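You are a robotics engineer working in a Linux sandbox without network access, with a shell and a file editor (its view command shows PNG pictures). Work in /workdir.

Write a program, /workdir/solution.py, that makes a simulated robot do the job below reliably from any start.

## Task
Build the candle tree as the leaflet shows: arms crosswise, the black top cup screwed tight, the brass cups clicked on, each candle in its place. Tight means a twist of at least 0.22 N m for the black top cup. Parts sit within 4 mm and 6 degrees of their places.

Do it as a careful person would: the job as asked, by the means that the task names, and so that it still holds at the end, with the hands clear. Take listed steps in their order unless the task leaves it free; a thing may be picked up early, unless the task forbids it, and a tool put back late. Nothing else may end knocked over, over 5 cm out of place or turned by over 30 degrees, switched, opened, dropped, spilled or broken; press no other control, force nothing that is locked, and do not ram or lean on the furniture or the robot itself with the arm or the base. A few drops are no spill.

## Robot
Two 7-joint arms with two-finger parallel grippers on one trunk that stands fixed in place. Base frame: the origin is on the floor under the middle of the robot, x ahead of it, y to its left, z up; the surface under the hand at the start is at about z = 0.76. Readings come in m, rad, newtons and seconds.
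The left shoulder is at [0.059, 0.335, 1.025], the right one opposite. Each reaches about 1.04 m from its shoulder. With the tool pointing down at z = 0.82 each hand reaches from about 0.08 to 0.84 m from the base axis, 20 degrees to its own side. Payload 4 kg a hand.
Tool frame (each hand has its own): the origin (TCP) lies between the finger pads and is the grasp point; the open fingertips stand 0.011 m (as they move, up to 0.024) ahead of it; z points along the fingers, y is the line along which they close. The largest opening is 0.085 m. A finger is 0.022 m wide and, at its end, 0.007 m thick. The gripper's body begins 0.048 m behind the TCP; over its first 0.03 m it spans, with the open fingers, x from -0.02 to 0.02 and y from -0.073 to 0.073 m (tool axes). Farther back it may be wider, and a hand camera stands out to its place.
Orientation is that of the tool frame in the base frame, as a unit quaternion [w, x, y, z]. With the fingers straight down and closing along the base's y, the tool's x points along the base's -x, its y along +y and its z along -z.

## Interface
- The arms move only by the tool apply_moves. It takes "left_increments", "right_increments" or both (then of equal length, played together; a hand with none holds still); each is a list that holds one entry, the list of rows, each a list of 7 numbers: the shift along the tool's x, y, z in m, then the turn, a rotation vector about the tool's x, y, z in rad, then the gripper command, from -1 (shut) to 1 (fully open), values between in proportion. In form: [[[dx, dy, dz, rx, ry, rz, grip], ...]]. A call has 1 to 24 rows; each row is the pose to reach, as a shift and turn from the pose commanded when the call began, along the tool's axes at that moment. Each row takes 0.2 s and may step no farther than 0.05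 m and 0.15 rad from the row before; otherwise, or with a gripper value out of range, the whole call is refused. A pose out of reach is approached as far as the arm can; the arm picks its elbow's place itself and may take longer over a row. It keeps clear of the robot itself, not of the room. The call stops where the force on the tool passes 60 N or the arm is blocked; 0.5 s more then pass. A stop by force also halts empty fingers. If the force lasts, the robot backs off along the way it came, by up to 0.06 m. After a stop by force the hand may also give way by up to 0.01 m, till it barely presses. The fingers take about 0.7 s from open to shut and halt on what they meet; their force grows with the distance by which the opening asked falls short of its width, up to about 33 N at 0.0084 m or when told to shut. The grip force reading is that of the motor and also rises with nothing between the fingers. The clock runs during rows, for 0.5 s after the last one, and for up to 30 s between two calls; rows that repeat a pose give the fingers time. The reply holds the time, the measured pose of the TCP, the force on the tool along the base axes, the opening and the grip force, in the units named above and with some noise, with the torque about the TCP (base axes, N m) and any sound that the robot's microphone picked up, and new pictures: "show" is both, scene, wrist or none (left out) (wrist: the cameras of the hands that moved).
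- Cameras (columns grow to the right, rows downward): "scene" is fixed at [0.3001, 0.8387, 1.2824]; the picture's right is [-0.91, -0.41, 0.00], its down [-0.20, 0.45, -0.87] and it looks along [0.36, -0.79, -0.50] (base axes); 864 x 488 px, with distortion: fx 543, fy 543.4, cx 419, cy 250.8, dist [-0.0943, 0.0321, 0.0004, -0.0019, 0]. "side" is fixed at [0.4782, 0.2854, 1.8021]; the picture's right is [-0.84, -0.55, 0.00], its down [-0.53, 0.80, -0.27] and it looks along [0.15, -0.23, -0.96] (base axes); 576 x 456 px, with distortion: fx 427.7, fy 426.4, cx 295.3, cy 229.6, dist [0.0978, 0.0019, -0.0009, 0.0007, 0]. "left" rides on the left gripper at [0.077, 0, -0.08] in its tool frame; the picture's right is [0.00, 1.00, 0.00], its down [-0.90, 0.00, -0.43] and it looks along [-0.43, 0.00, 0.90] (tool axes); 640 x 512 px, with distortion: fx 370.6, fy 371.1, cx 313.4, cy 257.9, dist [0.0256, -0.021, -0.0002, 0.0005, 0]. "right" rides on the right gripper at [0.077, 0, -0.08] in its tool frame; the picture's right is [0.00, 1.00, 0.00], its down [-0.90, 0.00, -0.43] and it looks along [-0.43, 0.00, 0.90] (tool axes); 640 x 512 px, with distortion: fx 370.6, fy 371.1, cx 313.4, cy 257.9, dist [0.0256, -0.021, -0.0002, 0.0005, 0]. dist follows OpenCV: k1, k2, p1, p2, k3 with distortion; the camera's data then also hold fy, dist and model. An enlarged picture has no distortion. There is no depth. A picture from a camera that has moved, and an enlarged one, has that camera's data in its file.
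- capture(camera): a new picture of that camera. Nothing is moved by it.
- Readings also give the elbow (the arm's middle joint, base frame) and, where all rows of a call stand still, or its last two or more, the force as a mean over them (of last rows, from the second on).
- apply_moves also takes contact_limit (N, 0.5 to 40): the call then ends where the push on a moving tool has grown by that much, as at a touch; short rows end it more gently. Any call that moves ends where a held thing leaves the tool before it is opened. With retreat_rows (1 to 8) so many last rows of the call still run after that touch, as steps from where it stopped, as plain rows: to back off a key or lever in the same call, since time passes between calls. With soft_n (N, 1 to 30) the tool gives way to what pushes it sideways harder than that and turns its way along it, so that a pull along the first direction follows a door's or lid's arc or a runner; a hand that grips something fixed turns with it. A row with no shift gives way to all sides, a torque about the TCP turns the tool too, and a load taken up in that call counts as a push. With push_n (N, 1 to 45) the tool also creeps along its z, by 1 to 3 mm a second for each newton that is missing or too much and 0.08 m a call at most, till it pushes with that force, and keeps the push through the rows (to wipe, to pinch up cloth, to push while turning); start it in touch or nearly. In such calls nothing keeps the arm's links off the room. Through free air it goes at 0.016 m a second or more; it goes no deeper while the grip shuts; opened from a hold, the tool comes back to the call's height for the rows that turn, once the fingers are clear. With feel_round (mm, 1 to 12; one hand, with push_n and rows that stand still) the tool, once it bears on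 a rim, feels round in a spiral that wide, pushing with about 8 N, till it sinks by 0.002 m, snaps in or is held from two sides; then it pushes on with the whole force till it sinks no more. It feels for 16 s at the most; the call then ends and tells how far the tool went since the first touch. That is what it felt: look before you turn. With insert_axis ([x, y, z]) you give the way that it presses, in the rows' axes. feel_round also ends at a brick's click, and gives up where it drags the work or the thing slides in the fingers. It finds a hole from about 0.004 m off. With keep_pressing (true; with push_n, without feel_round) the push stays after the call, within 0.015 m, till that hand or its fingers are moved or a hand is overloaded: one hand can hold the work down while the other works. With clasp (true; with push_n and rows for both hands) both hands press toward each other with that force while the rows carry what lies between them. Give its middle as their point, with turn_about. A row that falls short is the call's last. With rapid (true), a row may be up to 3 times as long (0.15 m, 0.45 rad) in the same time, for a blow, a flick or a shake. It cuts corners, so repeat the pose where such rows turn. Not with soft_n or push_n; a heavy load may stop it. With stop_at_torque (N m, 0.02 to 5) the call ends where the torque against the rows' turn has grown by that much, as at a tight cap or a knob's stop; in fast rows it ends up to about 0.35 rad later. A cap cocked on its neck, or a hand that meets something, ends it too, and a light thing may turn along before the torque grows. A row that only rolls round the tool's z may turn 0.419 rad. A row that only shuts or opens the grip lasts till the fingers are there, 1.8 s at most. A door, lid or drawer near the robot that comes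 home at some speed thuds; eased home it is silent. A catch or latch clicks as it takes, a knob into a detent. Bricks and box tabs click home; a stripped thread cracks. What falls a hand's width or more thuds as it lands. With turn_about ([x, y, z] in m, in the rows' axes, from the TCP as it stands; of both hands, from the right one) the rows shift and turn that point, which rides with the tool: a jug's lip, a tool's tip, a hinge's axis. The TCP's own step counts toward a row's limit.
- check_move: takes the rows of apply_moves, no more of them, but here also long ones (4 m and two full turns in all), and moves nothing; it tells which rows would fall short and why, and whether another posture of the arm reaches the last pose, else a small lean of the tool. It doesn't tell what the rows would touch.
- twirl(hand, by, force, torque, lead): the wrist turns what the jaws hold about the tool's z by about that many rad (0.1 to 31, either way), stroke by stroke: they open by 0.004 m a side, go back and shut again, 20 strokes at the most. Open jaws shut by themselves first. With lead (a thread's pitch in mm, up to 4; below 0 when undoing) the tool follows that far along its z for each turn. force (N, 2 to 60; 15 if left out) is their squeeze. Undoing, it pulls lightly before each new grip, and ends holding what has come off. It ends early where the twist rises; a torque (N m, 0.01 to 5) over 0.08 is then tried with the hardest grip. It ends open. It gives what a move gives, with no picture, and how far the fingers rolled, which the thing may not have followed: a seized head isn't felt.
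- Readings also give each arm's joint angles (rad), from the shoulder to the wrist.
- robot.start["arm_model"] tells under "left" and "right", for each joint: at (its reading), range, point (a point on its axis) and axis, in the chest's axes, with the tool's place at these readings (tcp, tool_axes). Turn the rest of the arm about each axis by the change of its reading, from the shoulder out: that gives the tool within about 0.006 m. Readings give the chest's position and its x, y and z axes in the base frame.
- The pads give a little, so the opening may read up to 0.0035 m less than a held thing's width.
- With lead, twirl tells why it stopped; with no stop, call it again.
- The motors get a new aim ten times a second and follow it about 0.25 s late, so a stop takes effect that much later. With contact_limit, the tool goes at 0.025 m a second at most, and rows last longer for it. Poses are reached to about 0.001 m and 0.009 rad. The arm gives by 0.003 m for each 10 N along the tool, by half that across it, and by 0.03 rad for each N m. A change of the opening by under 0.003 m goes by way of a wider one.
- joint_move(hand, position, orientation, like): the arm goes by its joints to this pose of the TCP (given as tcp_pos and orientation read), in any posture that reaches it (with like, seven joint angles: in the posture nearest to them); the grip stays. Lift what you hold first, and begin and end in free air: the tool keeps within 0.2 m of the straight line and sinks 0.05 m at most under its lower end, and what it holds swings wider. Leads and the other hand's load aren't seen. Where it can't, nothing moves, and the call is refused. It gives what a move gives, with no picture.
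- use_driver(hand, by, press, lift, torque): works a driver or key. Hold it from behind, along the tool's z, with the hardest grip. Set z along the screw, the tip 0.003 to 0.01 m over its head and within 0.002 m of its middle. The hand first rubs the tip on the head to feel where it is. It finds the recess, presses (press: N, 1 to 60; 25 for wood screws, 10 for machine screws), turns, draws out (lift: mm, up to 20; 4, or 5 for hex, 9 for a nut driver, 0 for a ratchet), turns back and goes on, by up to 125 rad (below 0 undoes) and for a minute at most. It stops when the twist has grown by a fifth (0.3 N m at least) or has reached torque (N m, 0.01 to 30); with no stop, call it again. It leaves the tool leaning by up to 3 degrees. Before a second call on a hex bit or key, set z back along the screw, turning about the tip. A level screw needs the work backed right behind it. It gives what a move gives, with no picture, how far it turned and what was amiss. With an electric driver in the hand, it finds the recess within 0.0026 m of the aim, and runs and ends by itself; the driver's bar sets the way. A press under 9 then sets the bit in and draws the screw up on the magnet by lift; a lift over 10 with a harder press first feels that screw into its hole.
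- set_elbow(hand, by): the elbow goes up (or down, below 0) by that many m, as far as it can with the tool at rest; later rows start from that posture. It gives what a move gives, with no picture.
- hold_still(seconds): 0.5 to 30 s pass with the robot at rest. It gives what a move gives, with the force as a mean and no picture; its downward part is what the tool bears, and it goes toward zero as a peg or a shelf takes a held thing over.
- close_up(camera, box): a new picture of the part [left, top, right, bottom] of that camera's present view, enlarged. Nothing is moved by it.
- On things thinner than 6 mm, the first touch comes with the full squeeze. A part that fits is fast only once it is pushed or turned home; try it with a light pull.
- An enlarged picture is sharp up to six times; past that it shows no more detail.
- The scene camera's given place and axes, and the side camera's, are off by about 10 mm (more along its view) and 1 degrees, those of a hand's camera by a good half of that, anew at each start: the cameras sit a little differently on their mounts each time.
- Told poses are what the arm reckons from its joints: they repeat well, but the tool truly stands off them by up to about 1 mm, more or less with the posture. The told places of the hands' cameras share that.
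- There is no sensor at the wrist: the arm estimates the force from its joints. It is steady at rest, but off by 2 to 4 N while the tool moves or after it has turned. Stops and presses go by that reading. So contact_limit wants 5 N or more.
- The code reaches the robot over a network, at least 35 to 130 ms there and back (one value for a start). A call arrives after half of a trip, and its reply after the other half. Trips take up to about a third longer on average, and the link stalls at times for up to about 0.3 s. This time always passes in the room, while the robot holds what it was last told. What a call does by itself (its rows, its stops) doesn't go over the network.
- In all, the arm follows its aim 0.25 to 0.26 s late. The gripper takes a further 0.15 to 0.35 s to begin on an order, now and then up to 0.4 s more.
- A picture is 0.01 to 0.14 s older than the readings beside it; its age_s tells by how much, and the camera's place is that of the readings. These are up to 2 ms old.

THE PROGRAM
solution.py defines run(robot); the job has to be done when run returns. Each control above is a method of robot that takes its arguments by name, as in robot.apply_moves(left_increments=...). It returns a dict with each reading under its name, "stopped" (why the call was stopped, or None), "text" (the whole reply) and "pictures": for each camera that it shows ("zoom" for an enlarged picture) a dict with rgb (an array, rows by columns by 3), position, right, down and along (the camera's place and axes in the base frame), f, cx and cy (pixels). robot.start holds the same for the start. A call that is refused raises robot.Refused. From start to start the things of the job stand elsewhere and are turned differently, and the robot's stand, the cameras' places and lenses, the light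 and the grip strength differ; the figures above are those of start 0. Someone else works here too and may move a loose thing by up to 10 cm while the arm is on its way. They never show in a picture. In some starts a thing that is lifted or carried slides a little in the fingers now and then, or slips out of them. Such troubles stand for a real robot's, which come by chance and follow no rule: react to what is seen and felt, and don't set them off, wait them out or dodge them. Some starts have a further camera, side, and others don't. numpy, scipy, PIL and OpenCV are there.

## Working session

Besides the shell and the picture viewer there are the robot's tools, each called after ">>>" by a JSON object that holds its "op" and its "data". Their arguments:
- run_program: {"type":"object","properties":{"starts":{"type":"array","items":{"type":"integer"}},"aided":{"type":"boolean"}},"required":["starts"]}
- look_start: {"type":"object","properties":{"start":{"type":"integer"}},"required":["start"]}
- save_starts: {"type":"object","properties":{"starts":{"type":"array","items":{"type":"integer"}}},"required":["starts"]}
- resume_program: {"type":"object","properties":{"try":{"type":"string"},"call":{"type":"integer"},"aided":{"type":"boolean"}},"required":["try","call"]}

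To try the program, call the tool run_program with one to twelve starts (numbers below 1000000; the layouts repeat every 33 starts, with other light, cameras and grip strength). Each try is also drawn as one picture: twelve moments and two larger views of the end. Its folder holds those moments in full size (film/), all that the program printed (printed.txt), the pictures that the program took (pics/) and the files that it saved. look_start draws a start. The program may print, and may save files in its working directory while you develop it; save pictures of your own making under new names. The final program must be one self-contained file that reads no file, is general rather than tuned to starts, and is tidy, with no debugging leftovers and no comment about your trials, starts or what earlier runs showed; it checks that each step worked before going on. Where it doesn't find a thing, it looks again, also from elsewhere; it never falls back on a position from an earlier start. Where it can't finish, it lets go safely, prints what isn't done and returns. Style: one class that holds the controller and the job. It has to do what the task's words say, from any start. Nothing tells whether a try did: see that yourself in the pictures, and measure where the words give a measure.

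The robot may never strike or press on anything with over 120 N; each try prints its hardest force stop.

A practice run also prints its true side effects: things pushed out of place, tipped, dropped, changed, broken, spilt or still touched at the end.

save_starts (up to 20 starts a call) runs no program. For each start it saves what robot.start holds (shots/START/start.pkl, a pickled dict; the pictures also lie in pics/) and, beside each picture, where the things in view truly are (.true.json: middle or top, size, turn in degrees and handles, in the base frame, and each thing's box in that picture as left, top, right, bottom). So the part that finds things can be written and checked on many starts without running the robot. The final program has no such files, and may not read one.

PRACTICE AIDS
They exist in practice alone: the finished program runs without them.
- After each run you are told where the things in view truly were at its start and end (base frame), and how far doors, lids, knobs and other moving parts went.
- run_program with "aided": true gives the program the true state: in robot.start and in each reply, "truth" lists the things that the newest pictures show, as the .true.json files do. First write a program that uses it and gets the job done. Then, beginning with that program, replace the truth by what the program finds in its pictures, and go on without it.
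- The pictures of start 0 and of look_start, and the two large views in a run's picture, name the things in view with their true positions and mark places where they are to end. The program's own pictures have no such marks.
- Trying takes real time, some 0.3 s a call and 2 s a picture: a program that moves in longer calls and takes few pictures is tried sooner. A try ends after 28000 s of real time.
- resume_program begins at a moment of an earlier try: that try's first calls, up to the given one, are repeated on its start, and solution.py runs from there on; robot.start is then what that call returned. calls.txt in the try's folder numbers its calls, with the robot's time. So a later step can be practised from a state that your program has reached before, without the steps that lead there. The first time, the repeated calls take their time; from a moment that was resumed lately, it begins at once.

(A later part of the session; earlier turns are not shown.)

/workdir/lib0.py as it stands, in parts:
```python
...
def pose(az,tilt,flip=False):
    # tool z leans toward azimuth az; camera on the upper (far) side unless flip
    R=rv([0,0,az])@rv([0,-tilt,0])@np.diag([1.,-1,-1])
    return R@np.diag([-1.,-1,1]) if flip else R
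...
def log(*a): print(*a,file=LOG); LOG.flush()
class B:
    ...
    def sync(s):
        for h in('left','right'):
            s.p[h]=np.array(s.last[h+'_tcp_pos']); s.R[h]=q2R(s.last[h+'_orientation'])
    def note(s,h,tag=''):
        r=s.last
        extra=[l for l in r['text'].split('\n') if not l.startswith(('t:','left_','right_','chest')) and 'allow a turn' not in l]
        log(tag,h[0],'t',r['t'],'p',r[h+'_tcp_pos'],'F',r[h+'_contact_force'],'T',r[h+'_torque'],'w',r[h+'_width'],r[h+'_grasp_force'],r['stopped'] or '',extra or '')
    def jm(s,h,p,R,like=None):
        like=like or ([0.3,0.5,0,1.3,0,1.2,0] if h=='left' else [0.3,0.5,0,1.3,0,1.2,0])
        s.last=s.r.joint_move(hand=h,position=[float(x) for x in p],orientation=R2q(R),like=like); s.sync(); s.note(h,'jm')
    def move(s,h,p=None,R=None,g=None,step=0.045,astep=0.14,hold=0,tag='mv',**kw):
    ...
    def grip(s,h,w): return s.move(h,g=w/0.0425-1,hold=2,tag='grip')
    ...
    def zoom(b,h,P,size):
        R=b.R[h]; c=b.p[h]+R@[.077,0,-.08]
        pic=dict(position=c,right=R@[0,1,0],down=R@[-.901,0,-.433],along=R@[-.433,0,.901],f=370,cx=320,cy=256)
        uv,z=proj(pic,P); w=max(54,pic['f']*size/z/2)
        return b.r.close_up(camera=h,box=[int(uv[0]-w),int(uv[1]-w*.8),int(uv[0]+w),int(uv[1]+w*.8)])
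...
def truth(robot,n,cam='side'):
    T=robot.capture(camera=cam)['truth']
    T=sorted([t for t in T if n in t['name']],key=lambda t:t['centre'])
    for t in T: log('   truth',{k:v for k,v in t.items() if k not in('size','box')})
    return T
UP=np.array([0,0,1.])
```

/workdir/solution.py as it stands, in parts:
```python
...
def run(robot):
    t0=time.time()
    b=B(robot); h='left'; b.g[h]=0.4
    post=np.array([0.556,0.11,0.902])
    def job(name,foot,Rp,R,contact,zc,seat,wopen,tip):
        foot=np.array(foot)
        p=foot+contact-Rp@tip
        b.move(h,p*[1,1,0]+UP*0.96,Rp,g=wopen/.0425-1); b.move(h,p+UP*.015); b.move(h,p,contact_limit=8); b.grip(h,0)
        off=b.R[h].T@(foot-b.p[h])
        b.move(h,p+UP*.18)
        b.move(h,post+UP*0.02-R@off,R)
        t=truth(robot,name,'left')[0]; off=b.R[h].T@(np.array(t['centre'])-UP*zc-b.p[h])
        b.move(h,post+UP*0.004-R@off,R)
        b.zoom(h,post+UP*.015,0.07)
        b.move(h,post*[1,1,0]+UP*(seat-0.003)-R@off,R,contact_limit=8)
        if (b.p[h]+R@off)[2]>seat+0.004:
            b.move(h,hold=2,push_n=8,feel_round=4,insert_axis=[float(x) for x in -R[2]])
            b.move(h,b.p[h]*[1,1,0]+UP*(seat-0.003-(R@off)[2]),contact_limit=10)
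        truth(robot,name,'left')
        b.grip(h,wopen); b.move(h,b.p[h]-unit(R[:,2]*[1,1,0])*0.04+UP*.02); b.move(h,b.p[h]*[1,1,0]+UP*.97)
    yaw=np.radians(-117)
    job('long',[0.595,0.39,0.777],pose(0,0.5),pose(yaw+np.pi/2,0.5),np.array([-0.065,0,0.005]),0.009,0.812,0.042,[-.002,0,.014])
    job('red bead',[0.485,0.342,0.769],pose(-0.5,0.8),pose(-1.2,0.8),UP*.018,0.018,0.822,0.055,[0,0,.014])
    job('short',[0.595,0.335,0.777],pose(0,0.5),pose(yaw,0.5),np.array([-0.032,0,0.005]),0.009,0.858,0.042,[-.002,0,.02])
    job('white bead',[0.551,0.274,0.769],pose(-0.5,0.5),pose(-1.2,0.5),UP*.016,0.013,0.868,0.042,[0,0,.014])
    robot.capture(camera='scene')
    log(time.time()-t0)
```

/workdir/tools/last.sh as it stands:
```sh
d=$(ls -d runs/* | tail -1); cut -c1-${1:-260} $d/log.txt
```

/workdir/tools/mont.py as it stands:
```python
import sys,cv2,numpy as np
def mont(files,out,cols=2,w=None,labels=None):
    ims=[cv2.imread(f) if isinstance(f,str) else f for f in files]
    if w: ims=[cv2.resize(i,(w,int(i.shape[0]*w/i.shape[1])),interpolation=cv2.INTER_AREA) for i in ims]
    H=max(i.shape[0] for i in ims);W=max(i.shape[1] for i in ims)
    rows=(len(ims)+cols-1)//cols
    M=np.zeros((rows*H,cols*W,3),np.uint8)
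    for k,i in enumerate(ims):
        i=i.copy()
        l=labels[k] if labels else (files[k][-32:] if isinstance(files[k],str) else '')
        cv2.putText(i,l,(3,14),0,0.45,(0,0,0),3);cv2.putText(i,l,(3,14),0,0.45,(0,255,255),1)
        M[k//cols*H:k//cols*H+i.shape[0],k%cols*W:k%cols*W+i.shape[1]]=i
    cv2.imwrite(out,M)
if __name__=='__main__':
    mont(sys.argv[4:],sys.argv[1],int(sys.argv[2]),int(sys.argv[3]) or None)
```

```bash
cd /workdir; sh tools/last.sh 330| grep  "truth\|\['\|grip\|^[0-9]\|ont"; d=$(ls -d runs/* | tail -1);python3 tools/mont.py v/a.png 5 380 $(ls $d/pics/*.png | grep -v 000_ | tail -13)
```

```text
grip e=0.8/0.004 l t 51.3 p [0.5254, 0.3895, 0.7958] F [-0.3, 1.0, 2.8] T [-0.02, 0.03, -0.2] w 0.0281 29.8  
   truth {'name': 'long wooden arm', 'centre': [0.556, 0.11, 0.93], 'yaw': -27.0, 'tilt': 0, 'foot_top_z': [0.921, 0.939]}
   truth {'name': 'long wooden arm', 'centre': [0.556, 0.11, 0.821], 'yaw': -27.0, 'tilt': 1, 'foot_top_z': [0.811, 0.832]}
grip e=2.1/0.014 l t 63.1 p [0.4938, 0.1412, 0.8303] F [0.0, 1.1, 0.9] T [-0.18, -0.07, -0.15] w 0.0422 0.0  
grip e=0.4/0.004 l t 74.4 p [0.4764, 0.3465, 0.7966] F [-0.6, -0.6, -0.1] T [-0.07, -0.12, 0.24] w 0.0389 30.0  
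   truth {'name': 'round red bead', 'centre': [0.556, 0.11, 0.94], 'yaw': -47.0, 'tilt': 1, 'foot_top_z': [0.922, 0.958]}
   truth {'name': 'round red bead', 'centre': [0.557, 0.11, 0.84], 'yaw': -47.0, 'tilt': 0, 'foot_top_z': [0.822, 0.858]}
grip e=2.7/0.008 l t 86.2 p [0.5528, 0.1195, 0.8494] F [-0.2, 0.9, 0.0] T [-0.23, -0.05, -0.24] w 0.0555 0.0  
grip e=0.2/0.006 l t 98.0 p [0.5551, 0.3349, 0.8004] F [-0.8, 0.1, -0.4] T [0.03, -0.19, 0.12] w 0.0281 30.0  
   truth {'name': 'short wooden arm', 'centre': [0.556, 0.11, 0.93], 'yaw': -117.0, 'tilt': 0, 'foot_top_z': [0.921, 0.94]}
   truth {'name': 'short wooden arm', 'centre': [0.556, 0.11, 0.867], 'yaw': -117.0, 'tilt': 0, 'foot_top_z': [0.858, 0.876]}
grip e=1.5/0.009 l t 110.4 p [0.5741, 0.1455, 0.881] F [0.1, -0.4, 0.2] T [0.15, 0.06, 0.0] w 0.0422 0.1  
grip e=1.0/0.003 l t 120.6 p [0.5449, 0.2767, 0.7964] F [-0.2, 0.1, 1.1] T [-0.13, 0.13, 0.22] w 0.0 22.2  
   truth {'name': 'slim white bead', 'centre': [0.497, 0.272, 0.782], 'yaw': -78.0, 'tilt': 0, 'foot_top_z': [0.769, 0.795]}
```

View /workdir/v/a.png

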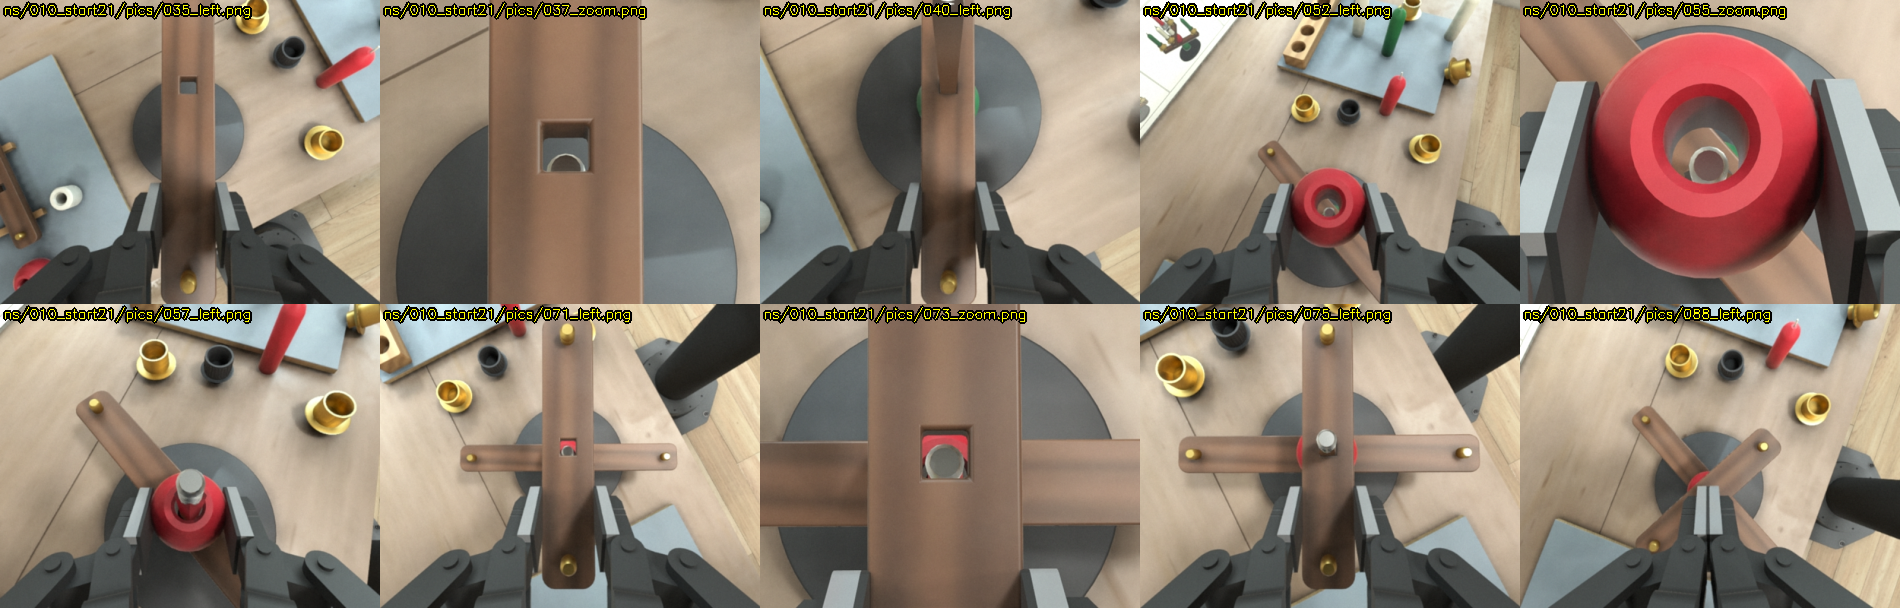

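```bash
cd /workdir; sed -n 40,44p runs/010_start21/calls.txt; grep -B3 -A3 "t 63.1" runs/010_start21/log.txt | cut -c1-200; cat lib0.py > solution.py; cat >> solution.py <<'E'
def run(robot):
    t0=time.time()
    b=B(robot); h='left'; b.g[h]=0.0
    post=np.array([0.556,0.11,0.902])
    def bring(h,name,foot,Rp,R,contact,zc,wopen,tip):
        foot=np.array(foot)
        p=foot+contact-Rp@tip
        b.move(h,p*[1,1,0]+UP*0.96,Rp,g=wopen/.0425-1); b.move(h,p+UP*.015); b.move(h,p,contact_limit=8); b.grip(h,0)
        off=b.R[h].T@(foot-b.p[h])
        b.move(h,p+UP*.18)
        b.move(h,post+UP*0.02-R@off,R)
        t=truth(robot,name,h)[0]; off=b.R[h].T@(np.array(t['centre'])-UP*zc-b.p[h])
        b.move(h,post+UP*0.004-R@off,R)
        return off
    R=pose(-1.2,0.5)
    off=bring(h,'white bead',[0.497,0.272,0.769],pose(-0.5,0.5),R,UP*.016,0.013,0.042,[0,0,.014])
    b.move(h,post*[1,1,0]+UP*(0.868-0.004)-R@off,R,contact_limit=6)
    b.grip(h,0.042); b.move(h,b.p[h]+UP*.1); b.move(h,[0.45,0.45,1.0],pose(0,0.5))
    h='right';R=pose(0.7,0)
    off=bring(h,'black',[0.584,-0.044,0.76],pose(0.2,0),R,UP*.015,0.015,0.045,[0,0,.0235])
    b.zoom(h,post+UP*.025,0.06)
    b.move(h,post-UP*0.008-R@off,R,contact_limit=6,step=0.002)
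    truth(robot,'black',h)
    b.move(h,hold=2,push_n=6)
    truth(robot,'black',h)
    for k in range(3):
        b.last=robot.twirl(hand=h,by=6.28,force=15,lead=1.25,torque=0.07); b.sync(); b.note(h,'twirl')
        truth(robot,'black',h)
    log(time.time()-t0)
E
```

```text
40 79.6 s apply_moves
41 79.7 s close_up
42 83.9 s apply_moves
43 84.2 s capture
44 86.2 s apply_moves
mv e=1.0/0.004 l t 56.1 p [0.4929, 0.1414, 0.9248] F [-1.2, 0.4, -0.2] T [0.07, -0.01, -0.03] w 0.0281 29.4  
mv e=2.2/0.012 l t 60.8 p [0.4939, 0.1411, 0.8303] F [-2.8, 1.2, 4.6] T [-0.13, -0.24, -0.16] w 0.0281 29.4  
   truth {'name': 'long wooden arm', 'centre': [0.556, 0.11, 0.821], 'yaw': -27.0, 'tilt': 1, 'foot_top_z': [0.811, 0.832]}
grip e=2.1/0.014 l t 63.1 p [0.4938, 0.1412, 0.8303] F [0.0, 1.1, 0.9] T [-0.18, -0.07, -0.15] w 0.0422 0.0  
mv e=0.6/0.005 l t 64.1 p [0.4577, 0.16, 0.8478] F [0.0, -0.1, -0.6] T [-0.02, -0.02, -0.07] w 0.0422 0.2  
mv e=0.3/0.005 l t 65.5 p [0.4579, 0.1596, 0.97] F [-0.2, 0.5, -0.9] T [-0.16, 0.03, -0.11] w 0.0422 0.1  
mv e=0.6/0.005 l t 68.8 p [0.4766, 0.3468, 0.9595] F [-0.8, -0.4, -1.0] T [-0.12, -0.24, 0.17] w 0.0548 0.0  
```

>>> {"op": "resume_program", "data": {"try": "010_start21", "call": 43, "aided": true}}

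```text
start 21: the program ran to its end; ended at 134 s after 31 calls; force stops 0; side effects: none; picture: runs/011_start21/film.png
truly, at the start (base frame, m): candle tree base middle [0.556, 0.11, 0.831], turned -117.0 degrees; wide green bead middle [0.58, 0.501, 0.775], turned -160.0 degrees; round red bead middle [0.485, 0.342, 0.787], turned -7.0 degrees; slim white bead middle [0.551, 0.274, 0.782], turned -73.0 degrees; long wooden arm middle [0.595, 0.39, 0.786], turned 0.0 degrees; short wooden arm middle [0.595, 0.335, 0.786], turned 0.0 degrees; green taper candle middle [0.643, -0.275, 0.807], turned 104.0 degrees; green taper candle middle [0.563, -0.177, 0.807], turned 159.0 degrees; white taper candle middle [0.622, -0.2, 0.807], turned -77.0 degrees; white taper candle middle [0.473, -0.245, 0.807], turned -171.0 degrees; red taper candle middle [0.534, -0.075, 0.798], turned -59.0 degrees; black top cup middle [0.584, -0.044, 0.775], turned -177.0 degrees; brass candle cup middle [0.452, -0.172, 0.777], turned -36.0 degrees; brass candle cup middle [0.647, -0.028, 0.775], turned -2.0 degrees; brass candle cup middle [0.552, -0.265, 0.784], turned -92.0 degrees; brass candle cup middle [0.468, -0.029, 0.775], turned 116.0 degrees
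truly, at the end (base frame, m): candle tree base middle [0.549, 0.122, 0.831], turned -119.0 degrees; wide green bead middle [0.548, 0.122, 0.797], turned -163.0 degrees; round red bead middle [0.548, 0.122, 0.84], turned -136.0 degrees; slim white bead middle [0.551, 0.274, 0.782], turned -73.0 degrees; long wooden arm middle [0.549, 0.122, 0.821], turned -29.0 degrees; short wooden arm middle [0.595, 0.335, 0.786], turned 0.0 degrees; green taper candle middle [0.643, -0.275, 0.807], turned 104.0 degrees; green taper candle middle [0.563, -0.177, 0.807], turned 159.0 degrees; white taper candle middle [0.622, -0.2, 0.807], turned -77.0 degrees; white taper candle middle [0.473, -0.245, 0.807], turned -171.0 degrees; red taper candle middle [0.534, -0.075, 0.798], turned -59.0 degrees; black top cup middle [0.578, 0.01, 0.775], turned -179.0 degrees; brass candle cup middle [0.452, -0.172, 0.777], turned -36.0 degrees; brass candle cup middle [0.647, -0.028, 0.775], turned -2.0 degrees; brass candle cup middle [0.552, -0.265, 0.784], turned -92.0 degrees; brass candle cup middle [0.468, -0.029, 0.775], turned 116.0 degrees
```

```bash
cd /workdir; sh tools/last.sh 430| tail -n +9 | grep -v "^mv e=0.* r t 14"
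```

```text
mv e=4.0/0.004 l t 99.9 p [0.5586, -0.049, 1.0415] F [1.2, -1.6, 1.7] T [0.2, 0.35, -0.17] w 0.0 25.0  
grip e=3.8/0.004 l t 101.7 p [0.5586, -0.049, 1.0417] F [1.2, -1.3, 1.3] T [0.13, 0.35, -0.16] w 0.0425 0.1  
mv e=4.5/0.007 l t 103.2 p [0.5589, -0.0499, 1.1413] F [0.9, -1.3, -0.6] T [0.01, 0.14, -0.17] w 0.0425 0.1  
mv e=1.3/0.003 l t 106.8 p [0.4497, 0.4493, 0.999] F [3.1, -1.3, -0.6] T [-0.05, 0.49, -0.13] w 0.0425 0.0  
mv e=0.4/0.004 r t 109.7 p [0.5844, -0.0439, 0.9599] F [-3.5, -3.1, 2.2] T [-0.13, -0.85, 0.04] w 0.0451 0.0  
mv e=1.0/0.002 r t 111.3 p [0.585, -0.0439, 0.8135] F [-2.7, -1.6, 0.8] T [-0.27, -0.71, 0.03] w 0.0451 0.0  
mv e=1.1/0.003 r t 112.6 p [0.5851, -0.0438, 0.7984] F [-0.5, -0.7, -0.1] T [0.04, 0.04, 0.03] w 0.0451 0.2  
grip e=1.3/0.002 r t 114.4 p [0.5853, -0.0438, 0.7988] F [-0.3, -1.0, -0.1] T [0.14, 0.0, 0.11] w 0.0 24.2  
mv e=1.3/0.005 r t 116.2 p [0.5845, -0.0438, 0.9797] F [0.0, -1.2, 1.8] T [0.19, 0.05, 0.19] w 0.0 24.0  
mv e=0.6/0.003 r t 118.0 p [0.5564, 0.1101, 0.961] F [1.0, -1.2, 0.8] T [0.19, 0.16, 0.04] w 0.0 24.0  
   truth {'name': 'black top cup', 'centre': [0.578, 0.01, 0.775], 'yaw': -179.0, 'tilt': 0, 'foot_top_z': [0.76, 0.79]}
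mv e=125.9/0.006 r t 119.8 p [0.5493, 0.1389, 1.0037] F [1.5, 0.3, 0.6] T [-0.1, 0.28, 0.05] w 0.0 23.9  ['right hand out of reach, approached as far as the arm can: row 2 (row 2: joint 4 at its end (1 is at the shoulder); short by 0.037 m and 0.0 rad)']
mv e=108.6/0.018 r t 125.2 p [0.5469, 0.1432, 1.0098] F [-0.2, -1.0, -0.3] T [0.23, 0.05, 0.05] w 0.0 23.9  ['right hand out of reach, approached as far as the arm can: row 5 (row 5: joint 4 at its end (1 is at the shoulder); short by 0.004 m and 0.0 rad)']
   truth {'name': 'black top cup', 'centre': [0.578, 0.01, 0.775], 'yaw': -179.0, 'tilt': 0, 'foot_top_z': [0.76, 0.79]}
mv e=5.7/0.006 r t 126.6 p [0.5468, 0.1428, 1.0041] F [-2.2, -0.6, -0.3] T [0.07, -0.32, 0.0] w 0.0 24.1  
   truth {'name': 'black top cup', 'centre': [0.578, 0.01, 0.775], 'yaw': -179.0, 'tilt': 0, 'foot_top_z': [0.76, 0.79]}
twirl r t 129.0 p [0.5468, 0.1428, 1.0041] F [-2.5, -0.8, -0.5] T [0.13, -0.41, 0.02] w 0.0 23.4 the jaws are shut, and hold nothing ['fingers rolled: 0.0', 'strokes: 0', 'stopped: the jaws are shut, and hold nothing']
   truth {'name': 'black top cup', 'centre': [0.578, 0.01, 0.775], 'yaw': -179.0, 'tilt': 0, 'foot_top_z': [0.76, 0.79]}
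twirl r t 131.3 p [0.5468, 0.1428, 1.0042] F [-2.8, -1.2, -0.6] T [0.14, -0.43, -0.02] w 0.0 24.6 the jaws are shut, and hold nothing ['fingers rolled: 0.0', 'strokes: 0', 'stopped: the jaws are shut, and hold nothing']
   truth {'name': 'black top cup', 'centre': [0.578, 0.01, 0.775], 'yaw': -179.0, 'tilt': 0, 'foot_top_z': [0.76, 0.79]}
twirl r t 133.6 p [0.5468, 0.1428, 1.0042] F [-2.5, -0.6, -0.4] T [0.02, -0.43, 0.01] w 0.0 24.1 the jaws are shut, and hold nothing ['fingers rolled: 0.0', 'strokes: 0', 'stopped: the jaws are shut, and hold nothing']
   truth {'name': 'black top cup', 'centre': [0.578, 0.01, 0.775], 'yaw': -179.0, 'tilt': 0, 'foot_top_z': [0.76, 0.79]}
75.0566418170929
```

```bash
cd /workdir; sed -n 58,62p runs/010_start21/calls.txt; python3 - <<'E'
s=open('solution.py').read()
s=s.replace("""b.move(h,p*[1,1,0]+UP*0.96,Rp,g=wopen/.0425-1); b.move(h,p+UP*.015);""","""b.move(h,p*[1,1,0]+UP*0.96,Rp,g=wopen/.0425-1); b.move(h,p+UP*.07)
        t=truth(robot,name,h)[0]; foot=np.array(t['centre'])-UP*zc; p=foot+contact-Rp@tip
        b.move(h,p+UP*.07); b.move(h,p+UP*.015);""").replace("[0.497,0.272,0.769]","[0.551,0.274,0.769]")
open('solution.py','w').write(s)
E
```

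```text
58 110.4 s apply_moves
59 111.4 s apply_moves
60 112.7 s apply_moves
61 116.0 s apply_moves
62 117.7 s apply_moves
```

>>> {"op": "resume_program", "data": {"try": "010_start21", "call": 60, "aided": true}}

```text
start 21: the program ran to its end; ended at 269 s after 37 calls; force stops 0; side effects: none; picture: runs/012_start21/film.png
truly, at the start (base frame, m): candle tree base middle [0.556, 0.11, 0.831], turned -117.0 degrees; wide green bead middle [0.58, 0.501, 0.775], turned -160.0 degrees; round red bead middle [0.485, 0.342, 0.787], turned -7.0 degrees; slim white bead middle [0.551, 0.274, 0.782], turned -73.0 degrees; long wooden arm middle [0.595, 0.39, 0.786], turned 0.0 degrees; short wooden arm middle [0.595, 0.335, 0.786], turned 0.0 degrees; green taper candle middle [0.643, -0.275, 0.807], turned 104.0 degrees; green taper candle middle [0.563, -0.177, 0.807], turned 159.0 degrees; white taper candle middle [0.622, -0.2, 0.807], turned -77.0 degrees; white taper candle middle [0.473, -0.245, 0.807], turned -171.0 degrees; red taper candle middle [0.534, -0.075, 0.798], turned -59.0 degrees; black top cup middle [0.584, -0.044, 0.775], turned -177.0 degrees; brass candle cup middle [0.452, -0.172, 0.777], turned -36.0 degrees; brass candle cup middle [0.647, -0.028, 0.775], turned -2.0 degrees; brass candle cup middle [0.552, -0.265, 0.784], turned -92.0 degrees; brass candle cup middle [0.468, -0.029, 0.775], turned 116.0 degrees
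truly, at the end (base frame, m): candle tree base middle [0.556, 0.11, 0.831], turned -117.0 degrees; wide green bead middle [0.555, 0.11, 0.797], turned -160.0 degrees; round red bead middle [0.557, 0.11, 0.84], turned -47.0 degrees; slim white bead middle [0.497, 0.273, 0.782], turned -112.0 degrees; long wooden arm middle [0.556, 0.11, 0.821], turned -27.0 degrees; short wooden arm middle [0.556, 0.11, 0.867], turned -117.0 degrees; green taper candle middle [0.643, -0.275, 0.807], turned 104.0 degrees; green taper candle middle [0.563, -0.177, 0.807], turned 159.0 degrees; white taper candle middle [0.622, -0.2, 0.807], turned -77.0 degrees; white taper candle middle [0.473, -0.245, 0.807], turned -171.0 degrees; red taper candle middle [0.534, -0.075, 0.798], turned -59.0 degrees; black top cup middle [0.556, 0.11, 0.91], turned -138.0 degrees; brass candle cup middle [0.452, -0.172, 0.777], turned -36.0 degrees; brass candle cup middle [0.647, -0.028, 0.775], turned -2.0 degrees; brass candle cup middle [0.552, -0.265, 0.784], turned -92.0 degrees; brass candle cup middle [0.468, -0.029, 0.775], turned 116.0 degrees
```

```bash
cd /workdir; sh tools/last.sh 430| grep -n "" | sed -n '3p;11,40p' | grep -v "mv e=0.*F \[[^]]*\] T [^']*$"
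```

```text
3:   truth {'name': 'slim white bead', 'centre': [0.551, 0.274, 0.782], 'yaw': -73.0, 'tilt': 0, 'foot_top_z': [0.769, 0.795]}
13:grip e=0.5/0.005 l t 132.4 p [0.6123, -0.047, 1.045] F [1.1, 0.3, 0.7] T [-0.16, 0.22, -0.1] w 0.0422 0.1  
15:mv e=1.8/0.006 l t 138.1 p [0.4516, 0.4497, 0.9993] F [2.1, 0.7, 0.1] T [-0.14, 0.09, -0.08] w 0.0422 0.1  
16:mv e=1.4/0.006 r t 141.6 p [0.5845, -0.0448, 0.9611] F [-2.8, -2.9, 1.9] T [-0.17, -0.7, 0.09] w 0.0451 0.1  
17:mv e=1.4/0.006 r t 143.7 p [0.5852, -0.0439, 0.8692] F [-3.2, -3.4, 3.1] T [0.02, -0.66, 0.05] w 0.0451 0.1  
18:   truth {'name': 'black top cup', 'centre': [0.584, -0.044, 0.775], 'yaw': -177.0, 'tilt': 0, 'foot_top_z': [0.76, 0.79]}
19:mv e=1.3/0.005 r t 144.8 p [0.5852, -0.0439, 0.869] F [-2.8, -3.5, 3.1] T [0.01, -0.59, -0.02] w 0.0451 0.1  
21:mv e=1.0/0.004 r t 147.3 p [0.5849, -0.0442, 0.7988] F [-1.0, -0.4, 1.6] T [0.09, -0.28, -0.12] w 0.0451 0.0  
22:grip e=1.3/0.006 r t 149.0 p [0.5849, -0.0443, 0.7994] F [-0.9, -1.0, 1.8] T [0.15, -0.2, -0.15] w 0.0278 29.5  
23:mv e=1.4/0.005 r t 150.6 p [0.5842, -0.0433, 0.9797] F [-0.1, -0.3, 0.1] T [0.0, -0.01, -0.03] w 0.0278 29.8  
25:   truth {'name': 'black top cup', 'centre': [0.556, 0.11, 0.936], 'yaw': -148.0, 'tilt': 0, 'foot_top_z': [0.921, 0.951]}
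27:mv e=4.8/0.003 r t 155.8 p [0.5569, 0.1102, 0.9382] F [0.5, -0.1, 1.8] T [0.05, -0.15, -0.07] w 0.0278 30.1 stopped in row 7 (right hand): the force on the tool changed by as much as was asked; the commanded pose now lies on the row's line, as far along as the tool got ["stopped in row 7 (right hand): the force on the tool changed by as much as was asked; the commanded pose now lies on the row's line, as far along as the tool 
28:   truth {'name': 'black top cup', 'centre': [0.556, 0.11, 0.914], 'yaw': -148.0, 'tilt': 0, 'foot_top_z': [0.899, 0.929]}
30:   truth {'name': 'black top cup', 'centre': [0.556, 0.11, 0.914], 'yaw': -148.0, 'tilt': 0, 'foot_top_z': [0.899, 0.929]}
31:twirl r t 198.6 p [0.5567, 0.1102, 0.9375] F [-0.5, 0.6, 1.0] T [-0.05, -0.14, 0.04] w 0.0414 0.0  ['fingers rolled: 6.283', 'strokes: 5']
32:   truth {'name': 'black top cup', 'centre': [0.556, 0.11, 0.913], 'yaw': -145.0, 'tilt': 0, 'foot_top_z': [0.898, 0.928]}
33:twirl r t 234.0 p [0.5563, 0.1103, 0.9361] F [-0.9, 1.5, 0.8] T [-0.23, -0.27, 0.05] w 0.0411 0.0  ['fingers rolled: 6.283', 'strokes: 4']
34:   truth {'name': 'black top cup', 'centre': [0.556, 0.11, 0.911], 'yaw': -140.0, 'tilt': 0, 'foot_top_z': [0.896, 0.926]}
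35:twirl r t 268.7 p [0.5562, 0.1103, 0.9348] F [-0.2, 0.4, 1.0] T [-0.09, -0.18, 0.02] w 0.0411 0.1  ['fingers rolled: 6.283', 'strokes: 4']
36:   truth {'name': 'black top cup', 'centre': [0.556, 0.11, 0.91], 'yaw': -138.0, 'tilt': 0, 'foot_top_z': [0.895, 0.925]}
37:271.97122025489807
```

```bash
cd /workdir; python3 - <<'E'
s=open('lib0.py').read()
s=s.replace("r['stopped'] or '',extra or '')","(r['stopped'] or '')[:110],[e for e in extra if not r['stopped'] or r['stopped'] not in e] or '')")
s+='''
post=np.array([0.556,0.11,0.902])
def bring(b,h,name,near,Rp,R,contact,zc,wopen,tip,goal):
    robot=b.r; foot=np.array(near)
    def find(c):
        T=[t for t in robot.capture(camera=h)['truth'] if name in t['name']]
        t=min(T,key=lambda t:np.linalg.norm(t['centre']-c)); return np.array(t['centre'])-UP*zc
    p=foot+contact-Rp@tip
    b.move(h,p*[1,1,0]+UP*0.98,Rp,g=wopen/.0425-1)
    while 1:
        foot=find(foot); p=foot+contact-Rp@tip
        b.move(h,p+UP*.1); b.move(h,p); b.grip(h,0)
        if b.last[h+'_width']>0.01: break
        log('missed'); b.move(h,p+UP*.15); b.grip(h,wopen)
    off=b.R[h].T@(foot-b.p[h])
    b.move(h,p*[1,1,0]+UP*1.0); q=goal+UP*0.02-R@off
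    b.move(h,q*[1,1,0]+UP*1.0,R); b.move(h,q,R)
    off=b.R[h].T@(find(goal)-b.p[h])
    b.move(h,goal+UP*0.004-R@off,R)
    log('----')
    return off
'''
open('lib0.py','w').write(s)
E
cat lib0.py > solution.py; cat >> solution.py <<'E'
def run(robot):
    t0=time.time()
    b=B(robot); h='left'; b.g[h]=0.0
    R=pose(-1.2,0.5)
    off=bring(b,h,'white bead',[0.551,0.274,0.769],pose(-0.5,0.5),R,UP*.016,0.013,0.042,[0,0,.014],post)
    b.move(h,post*[1,1,0]+UP*(0.868-0.004)-R@off,R,contact_limit=6)
    b.grip(h,0.042); b.move(h,b.p[h]+UP*.1); b.move(h,[0.45,0.45,1.0],pose(0,0.5))
    h='right';R=pose(0.7,0)
    off=bring(b,h,'black',[0.584,-0.044,0.76],pose(0.2,0),R,UP*.015,0.015,0.045,[0,0,.0235],post)
    b.move(h,post-UP*0.008-R@off,R,contact_limit=6,step=0.002)
    log(b.last['text'].split('\n')[-4:],time.time()-t0)
    def roll(a,step=0.41,**kw):
        n=int(np.ceil(abs(a)/step))
        rows=[[0,0,0,0,0,a*k/n,b.g[h]] for k in list(range(1,n+1))+[n]]
        b.last=robot.apply_moves(right_increments=[rows],**kw); b.sync(); b.note(h,'roll %.2f q7=%.2f'%(a,b.last['right_joint angles'][6]))
    roll(2.5,push_n=4); truth(robot,'black',h)
    for k in range(3):
        b.grip(h,0.04); roll(-5.3); b.grip(h,0.024); roll(5.3,push_n=4,stop_at_torque=0.3); truth(robot,'black',h)
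    log(time.time()-t0)
    for k in range(2):
        b.last=robot.twirl(hand=h,by=6.28,force=15,lead=1.25,torque=0.3); b.sync(); b.note(h,'twirl')
        truth(robot,'black',h)
    truth(robot,'base',h)
    log(time.time()-t0)
E
```

```text
(no output)
```

>>> {"op": "resume_program", "data": {"try": "010_start21", "call": 60, "aided": true}}

```text
start 21: the program ran to its end; ended at 280 s after 53 calls; force stops 0; side effects: none; picture: runs/013_start21/film.png
truly, at the start (base frame, m): candle tree base middle [0.556, 0.11, 0.831], turned -117.0 degrees; wide green bead middle [0.58, 0.501, 0.775], turned -160.0 degrees; round red bead middle [0.485, 0.342, 0.787], turned -7.0 degrees; slim white bead middle [0.551, 0.274, 0.782], turned -73.0 degrees; long wooden arm middle [0.595, 0.39, 0.786], turned 0.0 degrees; short wooden arm middle [0.595, 0.335, 0.786], turned 0.0 degrees; green taper candle middle [0.643, -0.275, 0.807], turned 104.0 degrees; green taper candle middle [0.563, -0.177, 0.807], turned 159.0 degrees; white taper candle middle [0.622, -0.2, 0.807], turned -77.0 degrees; white taper candle middle [0.473, -0.245, 0.807], turned -171.0 degrees; red taper candle middle [0.534, -0.075, 0.798], turned -59.0 degrees; black top cup middle [0.584, -0.044, 0.775], turned -177.0 degrees; brass candle cup middle [0.452, -0.172, 0.777], turned -36.0 degrees; brass candle cup middle [0.647, -0.028, 0.775], turned -2.0 degrees; brass candle cup middle [0.552, -0.265, 0.784], turned -92.0 degrees; brass candle cup middle [0.468, -0.029, 0.775], turned 116.0 degrees
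truly, at the end (base frame, m): candle tree base middle [0.556, 0.11, 0.831], turned -117.0 degrees; wide green bead middle [0.555, 0.11, 0.797], turned -160.0 degrees; round red bead middle [0.557, 0.11, 0.84], turned -47.0 degrees; slim white bead middle [0.556, 0.11, 0.881], turned -141.0 degrees; long wooden arm middle [0.556, 0.11, 0.821], turned -27.0 degrees; short wooden arm middle [0.556, 0.11, 0.867], turned -117.0 degrees; green taper candle middle [0.643, -0.275, 0.807], turned 104.0 degrees; green taper candle middle [0.563, -0.177, 0.807], turned 159.0 degrees; white taper candle middle [0.622, -0.2, 0.807], turned -77.0 degrees; white taper candle middle [0.473, -0.245, 0.807], turned -171.0 degrees; red taper candle middle [0.534, -0.075, 0.798], turned -59.0 degrees; black top cup middle [0.556, 0.11, 0.909], turned -169.0 degrees; brass candle cup middle [0.452, -0.172, 0.777], turned -36.0 degrees; brass candle cup middle [0.647, -0.028, 0.775], turned -2.0 degrees; brass candle cup middle [0.552, -0.265, 0.784], turned -92.0 degrees; brass candle cup middle [0.468, -0.029, 0.775], turned 116.0 degrees
```

```bash
cd /workdir; sh tools/last.sh 400| awk '/----/{n++} n>=2||/missed/' | grep -v ^grip
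```

```text
missed
----
mv e=2.8/0.004 r t 159.8 p [0.556, 0.1096, 0.9373] F [0.0, -0.8, 2.7] T [-0.12, 0.09, -0.07] w 0.0278 29.9  
['right_elbow: [0.3461, -0.125, 1.255]', "right joints allow a turn about the tool's z of: [3.142, -3.316]", 'chest position: [-0.0003, -0.0002, 1.0247]', 'chest axes: [[1.0, 0.0, 0.0001], [0.0, 1.0, 0.0], [-0.0001, 0.0, 1.0]]'] 80.6871588230133
roll 2.50 q7=-2.48 r t 164.4 p [0.5566, 0.1108, 0.9368] F [2.9, 0.8, 2.2] T [0.24, 0.22, 0.04] w 0.0278 29.7  
   truth {'name': 'black top cup', 'centre': [0.556, 0.11, 0.913], 'yaw': 70.0, 'tilt': 0, 'foot_top_z': [0.898, 0.928]}
roll -5.30 q7=2.48 r t 172.7 p [0.5557, 0.1102, 0.9327] F [3.2, 1.2, -2.5] T [0.41, 0.75, -0.27] w 0.0403 0.0  
roll 5.30 q7=-2.55 r t 184.5 p [0.5564, 0.1099, 0.9335] F [0.0, -0.1, 4.2] T [-0.01, 0.16, -0.03] w 0.0281 14.0  
   truth {'name': 'black top cup', 'centre': [0.556, 0.11, 0.912], 'yaw': 126.0, 'tilt': 0, 'foot_top_z': [0.897, 0.927]}
roll -5.30 q7=2.48 r t 192.8 p [0.5565, 0.1103, 0.93] F [3.2, 1.6, -2.9] T [0.38, 0.71, -0.28] w 0.0403 0.1  
roll 5.30 q7=-2.54 r t 203.3 p [0.5564, 0.1104, 0.9286] F [1.3, -1.5, 3.6] T [0.11, 0.14, -0.03] w 0.0344 26.5  
   truth {'name': 'black top cup', 'centre': [0.556, 0.11, 0.911], 'yaw': -177.0, 'tilt': 0, 'foot_top_z': [0.896, 0.926]}
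roll -5.30 q7=2.49 r t 211.5 p [0.5559, 0.1102, 0.9247] F [1.8, 0.6, -1.2] T [0.41, 0.5, -0.19] w 0.04 0.1  
roll 5.30 q7=-2.53 r t 221.9 p [0.5563, 0.11, 0.9242] F [2.6, -1.9, 2.4] T [0.03, 0.32, -0.15] w 0.034 26.1  
   truth {'name': 'black top cup', 'centre': [0.556, 0.11, 0.91], 'yaw': -121.0, 'tilt': 0, 'foot_top_z': [0.895, 0.925]}
217.13894176483154
twirl r t 254.5 p [0.5565, 0.1102, 0.9233] F [1.6, 0.2, -1.2] T [0.13, 0.31, -0.11] w 0.0507 0.1  ['fingers rolled: 6.283', 'strokes: 3']
   truth {'name': 'black top cup', 'centre': [0.556, 0.11, 0.909], 'yaw': -121.0, 'tilt': 0, 'foot_top_z': [0.894, 0.924]}
twirl r t 279.8 p [0.5567, 0.1103, 0.9241] F [1.5, -0.1, -1.4] T [0.08, 0.14, -0.03] w 0.05 0.1 the twist at the wrist rose to the torque asked for ['fingers rolled: 0.541', 'strokes: 2']
   truth {'name': 'black top cup', 'centre': [0.556, 0.11, 0.909], 'yaw': -169.0, 'tilt': 0, 'foot_top_z': [0.894, 0.924]}
   truth {'name': 'candle tree base', 'centre': [0.556, 0.11, 0.831], 'yaw': -117.0, 'tilt': 0, 'foot_top_z': [0.76, 0.902]}
338.11047768592834
```

```bash
cd /workdir; sh tools/last.sh 200| awk '/----/{n++} n>=2' | grep ^grip | head -4; tail -2 runs/013_start21/calls.txt
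cat lib0.py > solution.py; cat >> solution.py <<'E'
def run(robot):
    t0=time.time()
    b=B(robot); h='right'; b.g[h]=0.2
    b.move(h,b.p[h]+UP*0.07); b.jm(h,[0.55,-0.03,1.0],pose(0.5,0.3))
    yaw=np.radians(-27); stud=post*[1,1,0]+np.array([np.cos(yaw),np.sin(yaw),0])*0.1+UP*0.830
    R=pose(0.9,0.6)
    off=bring(b,h,'brass',[0.647,-0.028,0.76],pose(0.6,0.6),R,UP*.023,0.015,0.045,[0,0,.017],stud)
    b.move(h,stud-UP*0.010-R@off,R,contact_limit=6,step=0.002)
    for k in range(5):
        b.move(h,b.p[h]-UP*0.0015,hold=2)
    T=[t for t in robot.capture(camera=h)['truth'] if 'brass' in t['name'] and t['centre'][2]>0.8]; log(T)
    b.move(h,b.p[h]+UP*0.005,hold=2,step=0.002)
    for k in range(3):
        b.move(h,b.p[h]+UP*0.001,hold=2)
    b.grip(h,0.045); b.move(h,b.p[h]+UP*.13)
    T=[t for t in robot.capture(camera=h)['truth'] if 'brass' in t['name'] and t['centre'][2]>0.8]; log(T)
    top=np.array(T[0]['centre'])+UP*0.015
    off=bring(b,h,'green taper',[0.643,-0.275,0.769],pose(0.2,0.6),R,UP*.05,0.038,0.04,[0,0,.012],top)
    b.zoom(h,top+UP*.03,0.08)
    b.move(h,top-UP*0.022-R@off,R,contact_limit=6,step=0.002)
    for k in range(4):
        b.move(h,b.p[h]-UP*0.0015,hold=2)
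    b.grip(h,0.04); b.move(h,b.p[h]+UP*.1)
    T=[t for t in robot.capture(camera=h)['truth'] if t['centre'][2]>0.82]; log(*T[-2:],sep=0) if 0 else log([(t['name'],t['centre'],t['tilt']) for t in T])
    # carry the whole tree by its top cup
    R=pose(0.7,0); b.move(h,post+UP*0.1,R,g=0.1); b.move(h,post+UP*0.031); b.grip(h,0); b.move(h,b.p[h]+UP*0.015,hold=3); b.move(h,b.p[h]+[-0.07,0,0],step=0.02); b.move(h,b.p[h]-UP*0.016,step=0.004); b.grip(h,0.05);b.move(h,b.p[h]+UP*.1)
    log(time.time()-t0)
E
```

```text
grip e=0.0/0.000 r t 166.6 p [0.5566, 0.1108, 0.9368] F [1.8, 0.4, -1.3] T [0.15, 0.28, -0.01] w 0.0403 0.0  
grip e=2.3/0.006 r t 174.5 p [0.5563, 0.1094, 0.9348] F [3.3, -0.2, 1.0] T [0.45, 0.53, -0.23] w 0.0281 13.9  
grip e=0.0/0.000 r t 186.8 p [0.5564, 0.1099, 0.9335] F [0.4, 0.8, -1.2] T [0.01, 0.1, -0.04] w 0.0403 0.1  
grip e=0.9/0.000 r t 194.5 p [0.5567, 0.1095, 0.9303] F [5.9, 1.1, -2.2] T [0.32, 0.75, -0.21] w 0.0348 27.5  
112 279.9 s capture
113 280.1 s capture
```

>>> {"op": "resume_program", "data": {"try": "013_start21", "call": 111, "aided": true}}

```text
start 21: the program ran to its end; ended at 355 s after 53 calls; force stops 0; side effects: none; picture: runs/014_start21/film.png
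truly, at the start (base frame, m): candle tree base middle [0.556, 0.11, 0.831], turned -117.0 degrees; wide green bead middle [0.58, 0.501, 0.775], turned -160.0 degrees; round red bead middle [0.485, 0.342, 0.787], turned -7.0 degrees; slim white bead middle [0.551, 0.274, 0.782], turned -73.0 degrees; long wooden arm middle [0.595, 0.39, 0.786], turned 0.0 degrees; short wooden arm middle [0.595, 0.335, 0.786], turned 0.0 degrees; green taper candle middle [0.643, -0.275, 0.807], turned 104.0 degrees; green taper candle middle [0.563, -0.177, 0.807], turned 159.0 degrees; white taper candle middle [0.622, -0.2, 0.807], turned -77.0 degrees; white taper candle middle [0.473, -0.245, 0.807], turned -171.0 degrees; red taper candle middle [0.534, -0.075, 0.798], turned -59.0 degrees; black top cup middle [0.584, -0.044, 0.775], turned -177.0 degrees; brass candle cup middle [0.452, -0.172, 0.777], turned -36.0 degrees; brass candle cup middle [0.647, -0.028, 0.775], turned -2.0 degrees; brass candle cup middle [0.552, -0.265, 0.784], turned -92.0 degrees; brass candle cup middle [0.468, -0.029, 0.775], turned 116.0 degrees
truly, at the end (base frame, m): candle tree base middle [0.483, 0.111, 0.831], turned -122.0 degrees; wide green bead middle [0.483, 0.112, 0.797], turned -166.0 degrees; round red bead middle [0.484, 0.112, 0.84], turned -52.0 degrees; slim white bead middle [0.484, 0.112, 0.881], turned -146.0 degrees; long wooden arm middle [0.484, 0.111, 0.821], turned -33.0 degrees; short wooden arm middle [0.483, 0.111, 0.867], turned -123.0 degrees; green taper candle middle [0.555, -0.001, 0.77], turned 141.0 degrees; green taper candle middle [0.563, -0.177, 0.807], turned 159.0 degrees; white taper candle middle [0.622, -0.2, 0.807], turned -77.0 degrees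; white taper candle middle [0.473, -0.245, 0.807], turned -171.0 degrees; red taper candle middle [0.534, -0.075, 0.798], turned -59.0 degrees; black top cup middle [0.483, 0.111, 0.909], turned -175.0 degrees; brass candle cup middle [0.452, -0.172, 0.777], turned -36.0 degrees; brass candle cup middle [0.577, 0.059, 0.84], turned 9.0 degrees; brass candle cup middle [0.552, -0.265, 0.784], turned -92.0 degrees; brass candle cup middle [0.468, -0.029, 0.775], turned 116.0 degrees
```

```bash
cd /workdir; sh tools/last.sh 500| awk '/----/{n++} n>=1||/missed/' | sed 's/ T \[[^]]*\]//'
```

```text
----
mv e=9.4/0.005 r t 299.3 p [0.6397, 0.055, 0.8684] F [-0.8, -0.6, 0.4] w 0.0266 30.3 stopped in row 7 (right hand): the force on the tool changed by as much as was asked; the commanded pose now l 
mv e=1.5/0.002 r t 300.6 p [0.6397, 0.055, 0.8684] F [-0.7, -0.8, 2.2] w 0.0266 29.9  
mv e=2.9/0.004 r t 301.8 p [0.6398, 0.055, 0.8683] F [-1.5, -1.5, 5.2] w 0.0266 30.1  
mv e=4.4/0.004 r t 303.1 p [0.6399, 0.0551, 0.8683] F [-2.0, -1.8, 6.4] w 0.0266 29.4  
mv e=5.8/0.006 r t 304.3 p [0.6399, 0.0551, 0.8682] F [-3.0, -2.9, 8.9] w 0.0266 30.1  
mv e=7.3/0.006 r t 305.6 p [0.6399, 0.0551, 0.8682] F [-4.0, -3.1, 9.9] w 0.0266 30.4  
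[{'name': 'brass candle cup', 'centre': [0.647, 0.065, 0.845], 'size': [0.042, 0.042, 0.03], 'yaw': 15.0, 'tilt': 0, 'foot_top_z': [0.83, 0.86]}]
mv e=2.4/0.002 r t 307.4 p [0.64, 0.0553, 0.8683] F [-1.0, -1.2, 3.7] w 0.0266 29.5  
mv e=1.5/0.002 r t 308.7 p [0.64, 0.0553, 0.8683] F [-0.4, -1.0, 2.4] w 0.0266 30.0  
mv e=0.6/0.000 r t 309.9 p [0.6399, 0.0552, 0.8684] F [0.0, -0.6, 0.4] w 0.0266 29.5  
mv e=0.6/0.000 r t 311.2 p [0.6401, 0.0552, 0.8693] F [-0.3, -0.9, -1.5] w 0.0266 29.5  
grip e=0.7/0.000 r t 313.0 p [0.6401, 0.0552, 0.8695] F [-0.7, -0.6, -0.2] w 0.0451 0.1  
mv e=0.7/0.000 r t 314.5 p [0.6397, 0.0556, 0.9993] F [-0.1, -1.8, -0.1] w 0.0451 0.0  
[{'name': 'brass candle cup', 'centre': [0.654, 0.066, 0.839], 'size': [0.042, 0.042, 0.03], 'yaw': 13.0, 'tilt': 44, 'foot_top_z': [0.812, 0.866]}]
mv e=1.1/0.009 r t 317.3 p [0.6369, -0.2767, 0.9809] F [0.8, 0.1, 0.8] w 0.04 0.1  
mv e=1.0/0.009 r t 318.7 p [0.6368, -0.2756, 0.9294] F [-0.4, -0.1, 1.4] w 0.04 0.1  
mv e=1.2/0.007 r t 320.1 p [0.6373, -0.2769, 0.8294] F [0.2, -0.7, 1.2] w 0.04 0.0  
grip e=1.4/0.007 r t 322.0 p [0.6373, -0.2769, 0.8297] F [0.3, -0.1, 1.6] w 0.0204 30.0  
mv e=1.1/0.009 r t 323.7 p [0.6371, -0.2759, 1.0007] F [0.6, -1.3, 0.9] w 0.0204 29.8  
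mv e=1.0/0.004 r t 326.3 p [0.6493, 0.0616, 0.9999] F [-0.3, 0.0, -1.8] w 0.0204 29.3  
mv e=0.4/0.003 r t 327.5 p [0.6498, 0.061, 0.9337] F [0.5, -0.7, 0.3] w 0.0204 29.8  
mv e=1.5/0.004 r t 328.6 p [0.6503, 0.0613, 0.9202] F [-1.2, -0.9, 2.5] w 0.0204 29.8  
----
mv e=26.5/0.005 r t 330.7 p [0.6519, 0.0608, 0.9194] F [0.6, 0.1, 1.0] w 0.0204 29.7 stopped in row 6 (right hand): the force on the tool changed by as much as was asked; the commanded pose now l 
mv e=2.2/0.003 r t 331.9 p [0.6513, 0.0619, 0.9197] F [1.8, -0.3, 3.9] w 0.0204 29.2  
mv e=3.3/0.003 r t 333.2 p [0.6513, 0.0615, 0.9196] F [2.0, -0.1, 4.8] w 0.0204 29.7  
mv e=4.0/0.003 r t 334.5 p [0.6517, 0.061, 0.9189] F [2.4, 0.1, 7.1] w 0.0204 30.1  
mv e=5.3/0.004 r t 335.8 p [0.6521, 0.0615, 0.9186] F [2.9, 0.1, 7.8] w 0.0204 29.8  
grip e=5.3/0.004 r t 338.1 p [0.6522, 0.0615, 0.9186] F [2.0, 0.3, -0.4] w 0.04 0.1  
mv e=1.3/0.009 r t 339.5 p [0.6507, 0.0614, 1.0135] F [1.0, 0.4, -0.3] w 0.04 0.1  
[('candle tree base', [0.556, 0.11, 0.831], 0), ('round red bead', [0.557, 0.11, 0.84], 0), ('slim white bead', [0.556, 0.11, 0.881], 0), ('long wooden arm', [0.556, 0.11, 0.821], 0), ('short wooden arm', [0.556, 0.11, 0.867], 0), ('black top cup', [0.556, 0.11, 0.909], 0), ('brass candle cup', [0.655, 0.067, 0.839], 49)]
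mv e=1.4/0.004 r t 341.8 p [0.5548, 0.1102, 1.0013] F [0.4, 0.0, 0.9] w 0.0466 0.1  
mv e=1.7/0.005 r t 343.1 p [0.5546, 0.1096, 0.9322] F [0.6, 0.2, 0.6] w 0.0466 0.0  
grip e=1.5/0.006 r t 344.7 p [0.5551, 0.1089, 0.9324] F [-0.1, -2.4, 0.0] w 0.0274 30.1  
mv e=14.5/0.021 r t 346.2 p [0.5533, 0.1099, 0.9338] F [-0.3, 0.9, -14.1] w 0.0266 30.3  
mv e=1.4/0.010 r t 348.7 p [0.4846, 0.1101, 0.9479] F [1.1, -1.0, -16.7] w 0.0266 29.6  
mv e=3.1/0.010 r t 350.5 p [0.4852, 0.1099, 0.935] F [-0.6, -1.3, -13.1] w 0.0266 29.2  
grip e=1.0/0.007 r t 353.0 p [0.4851, 0.1098, 0.9317] F [0.5, -0.5, 0.1] w 0.05 0.1  
mv e=1.7/0.005 r t 354.5 p [0.4845, 0.11, 1.0327] F [0.8, -0.3, 0.7] w 0.05 0.1  
148.89806199073792
```

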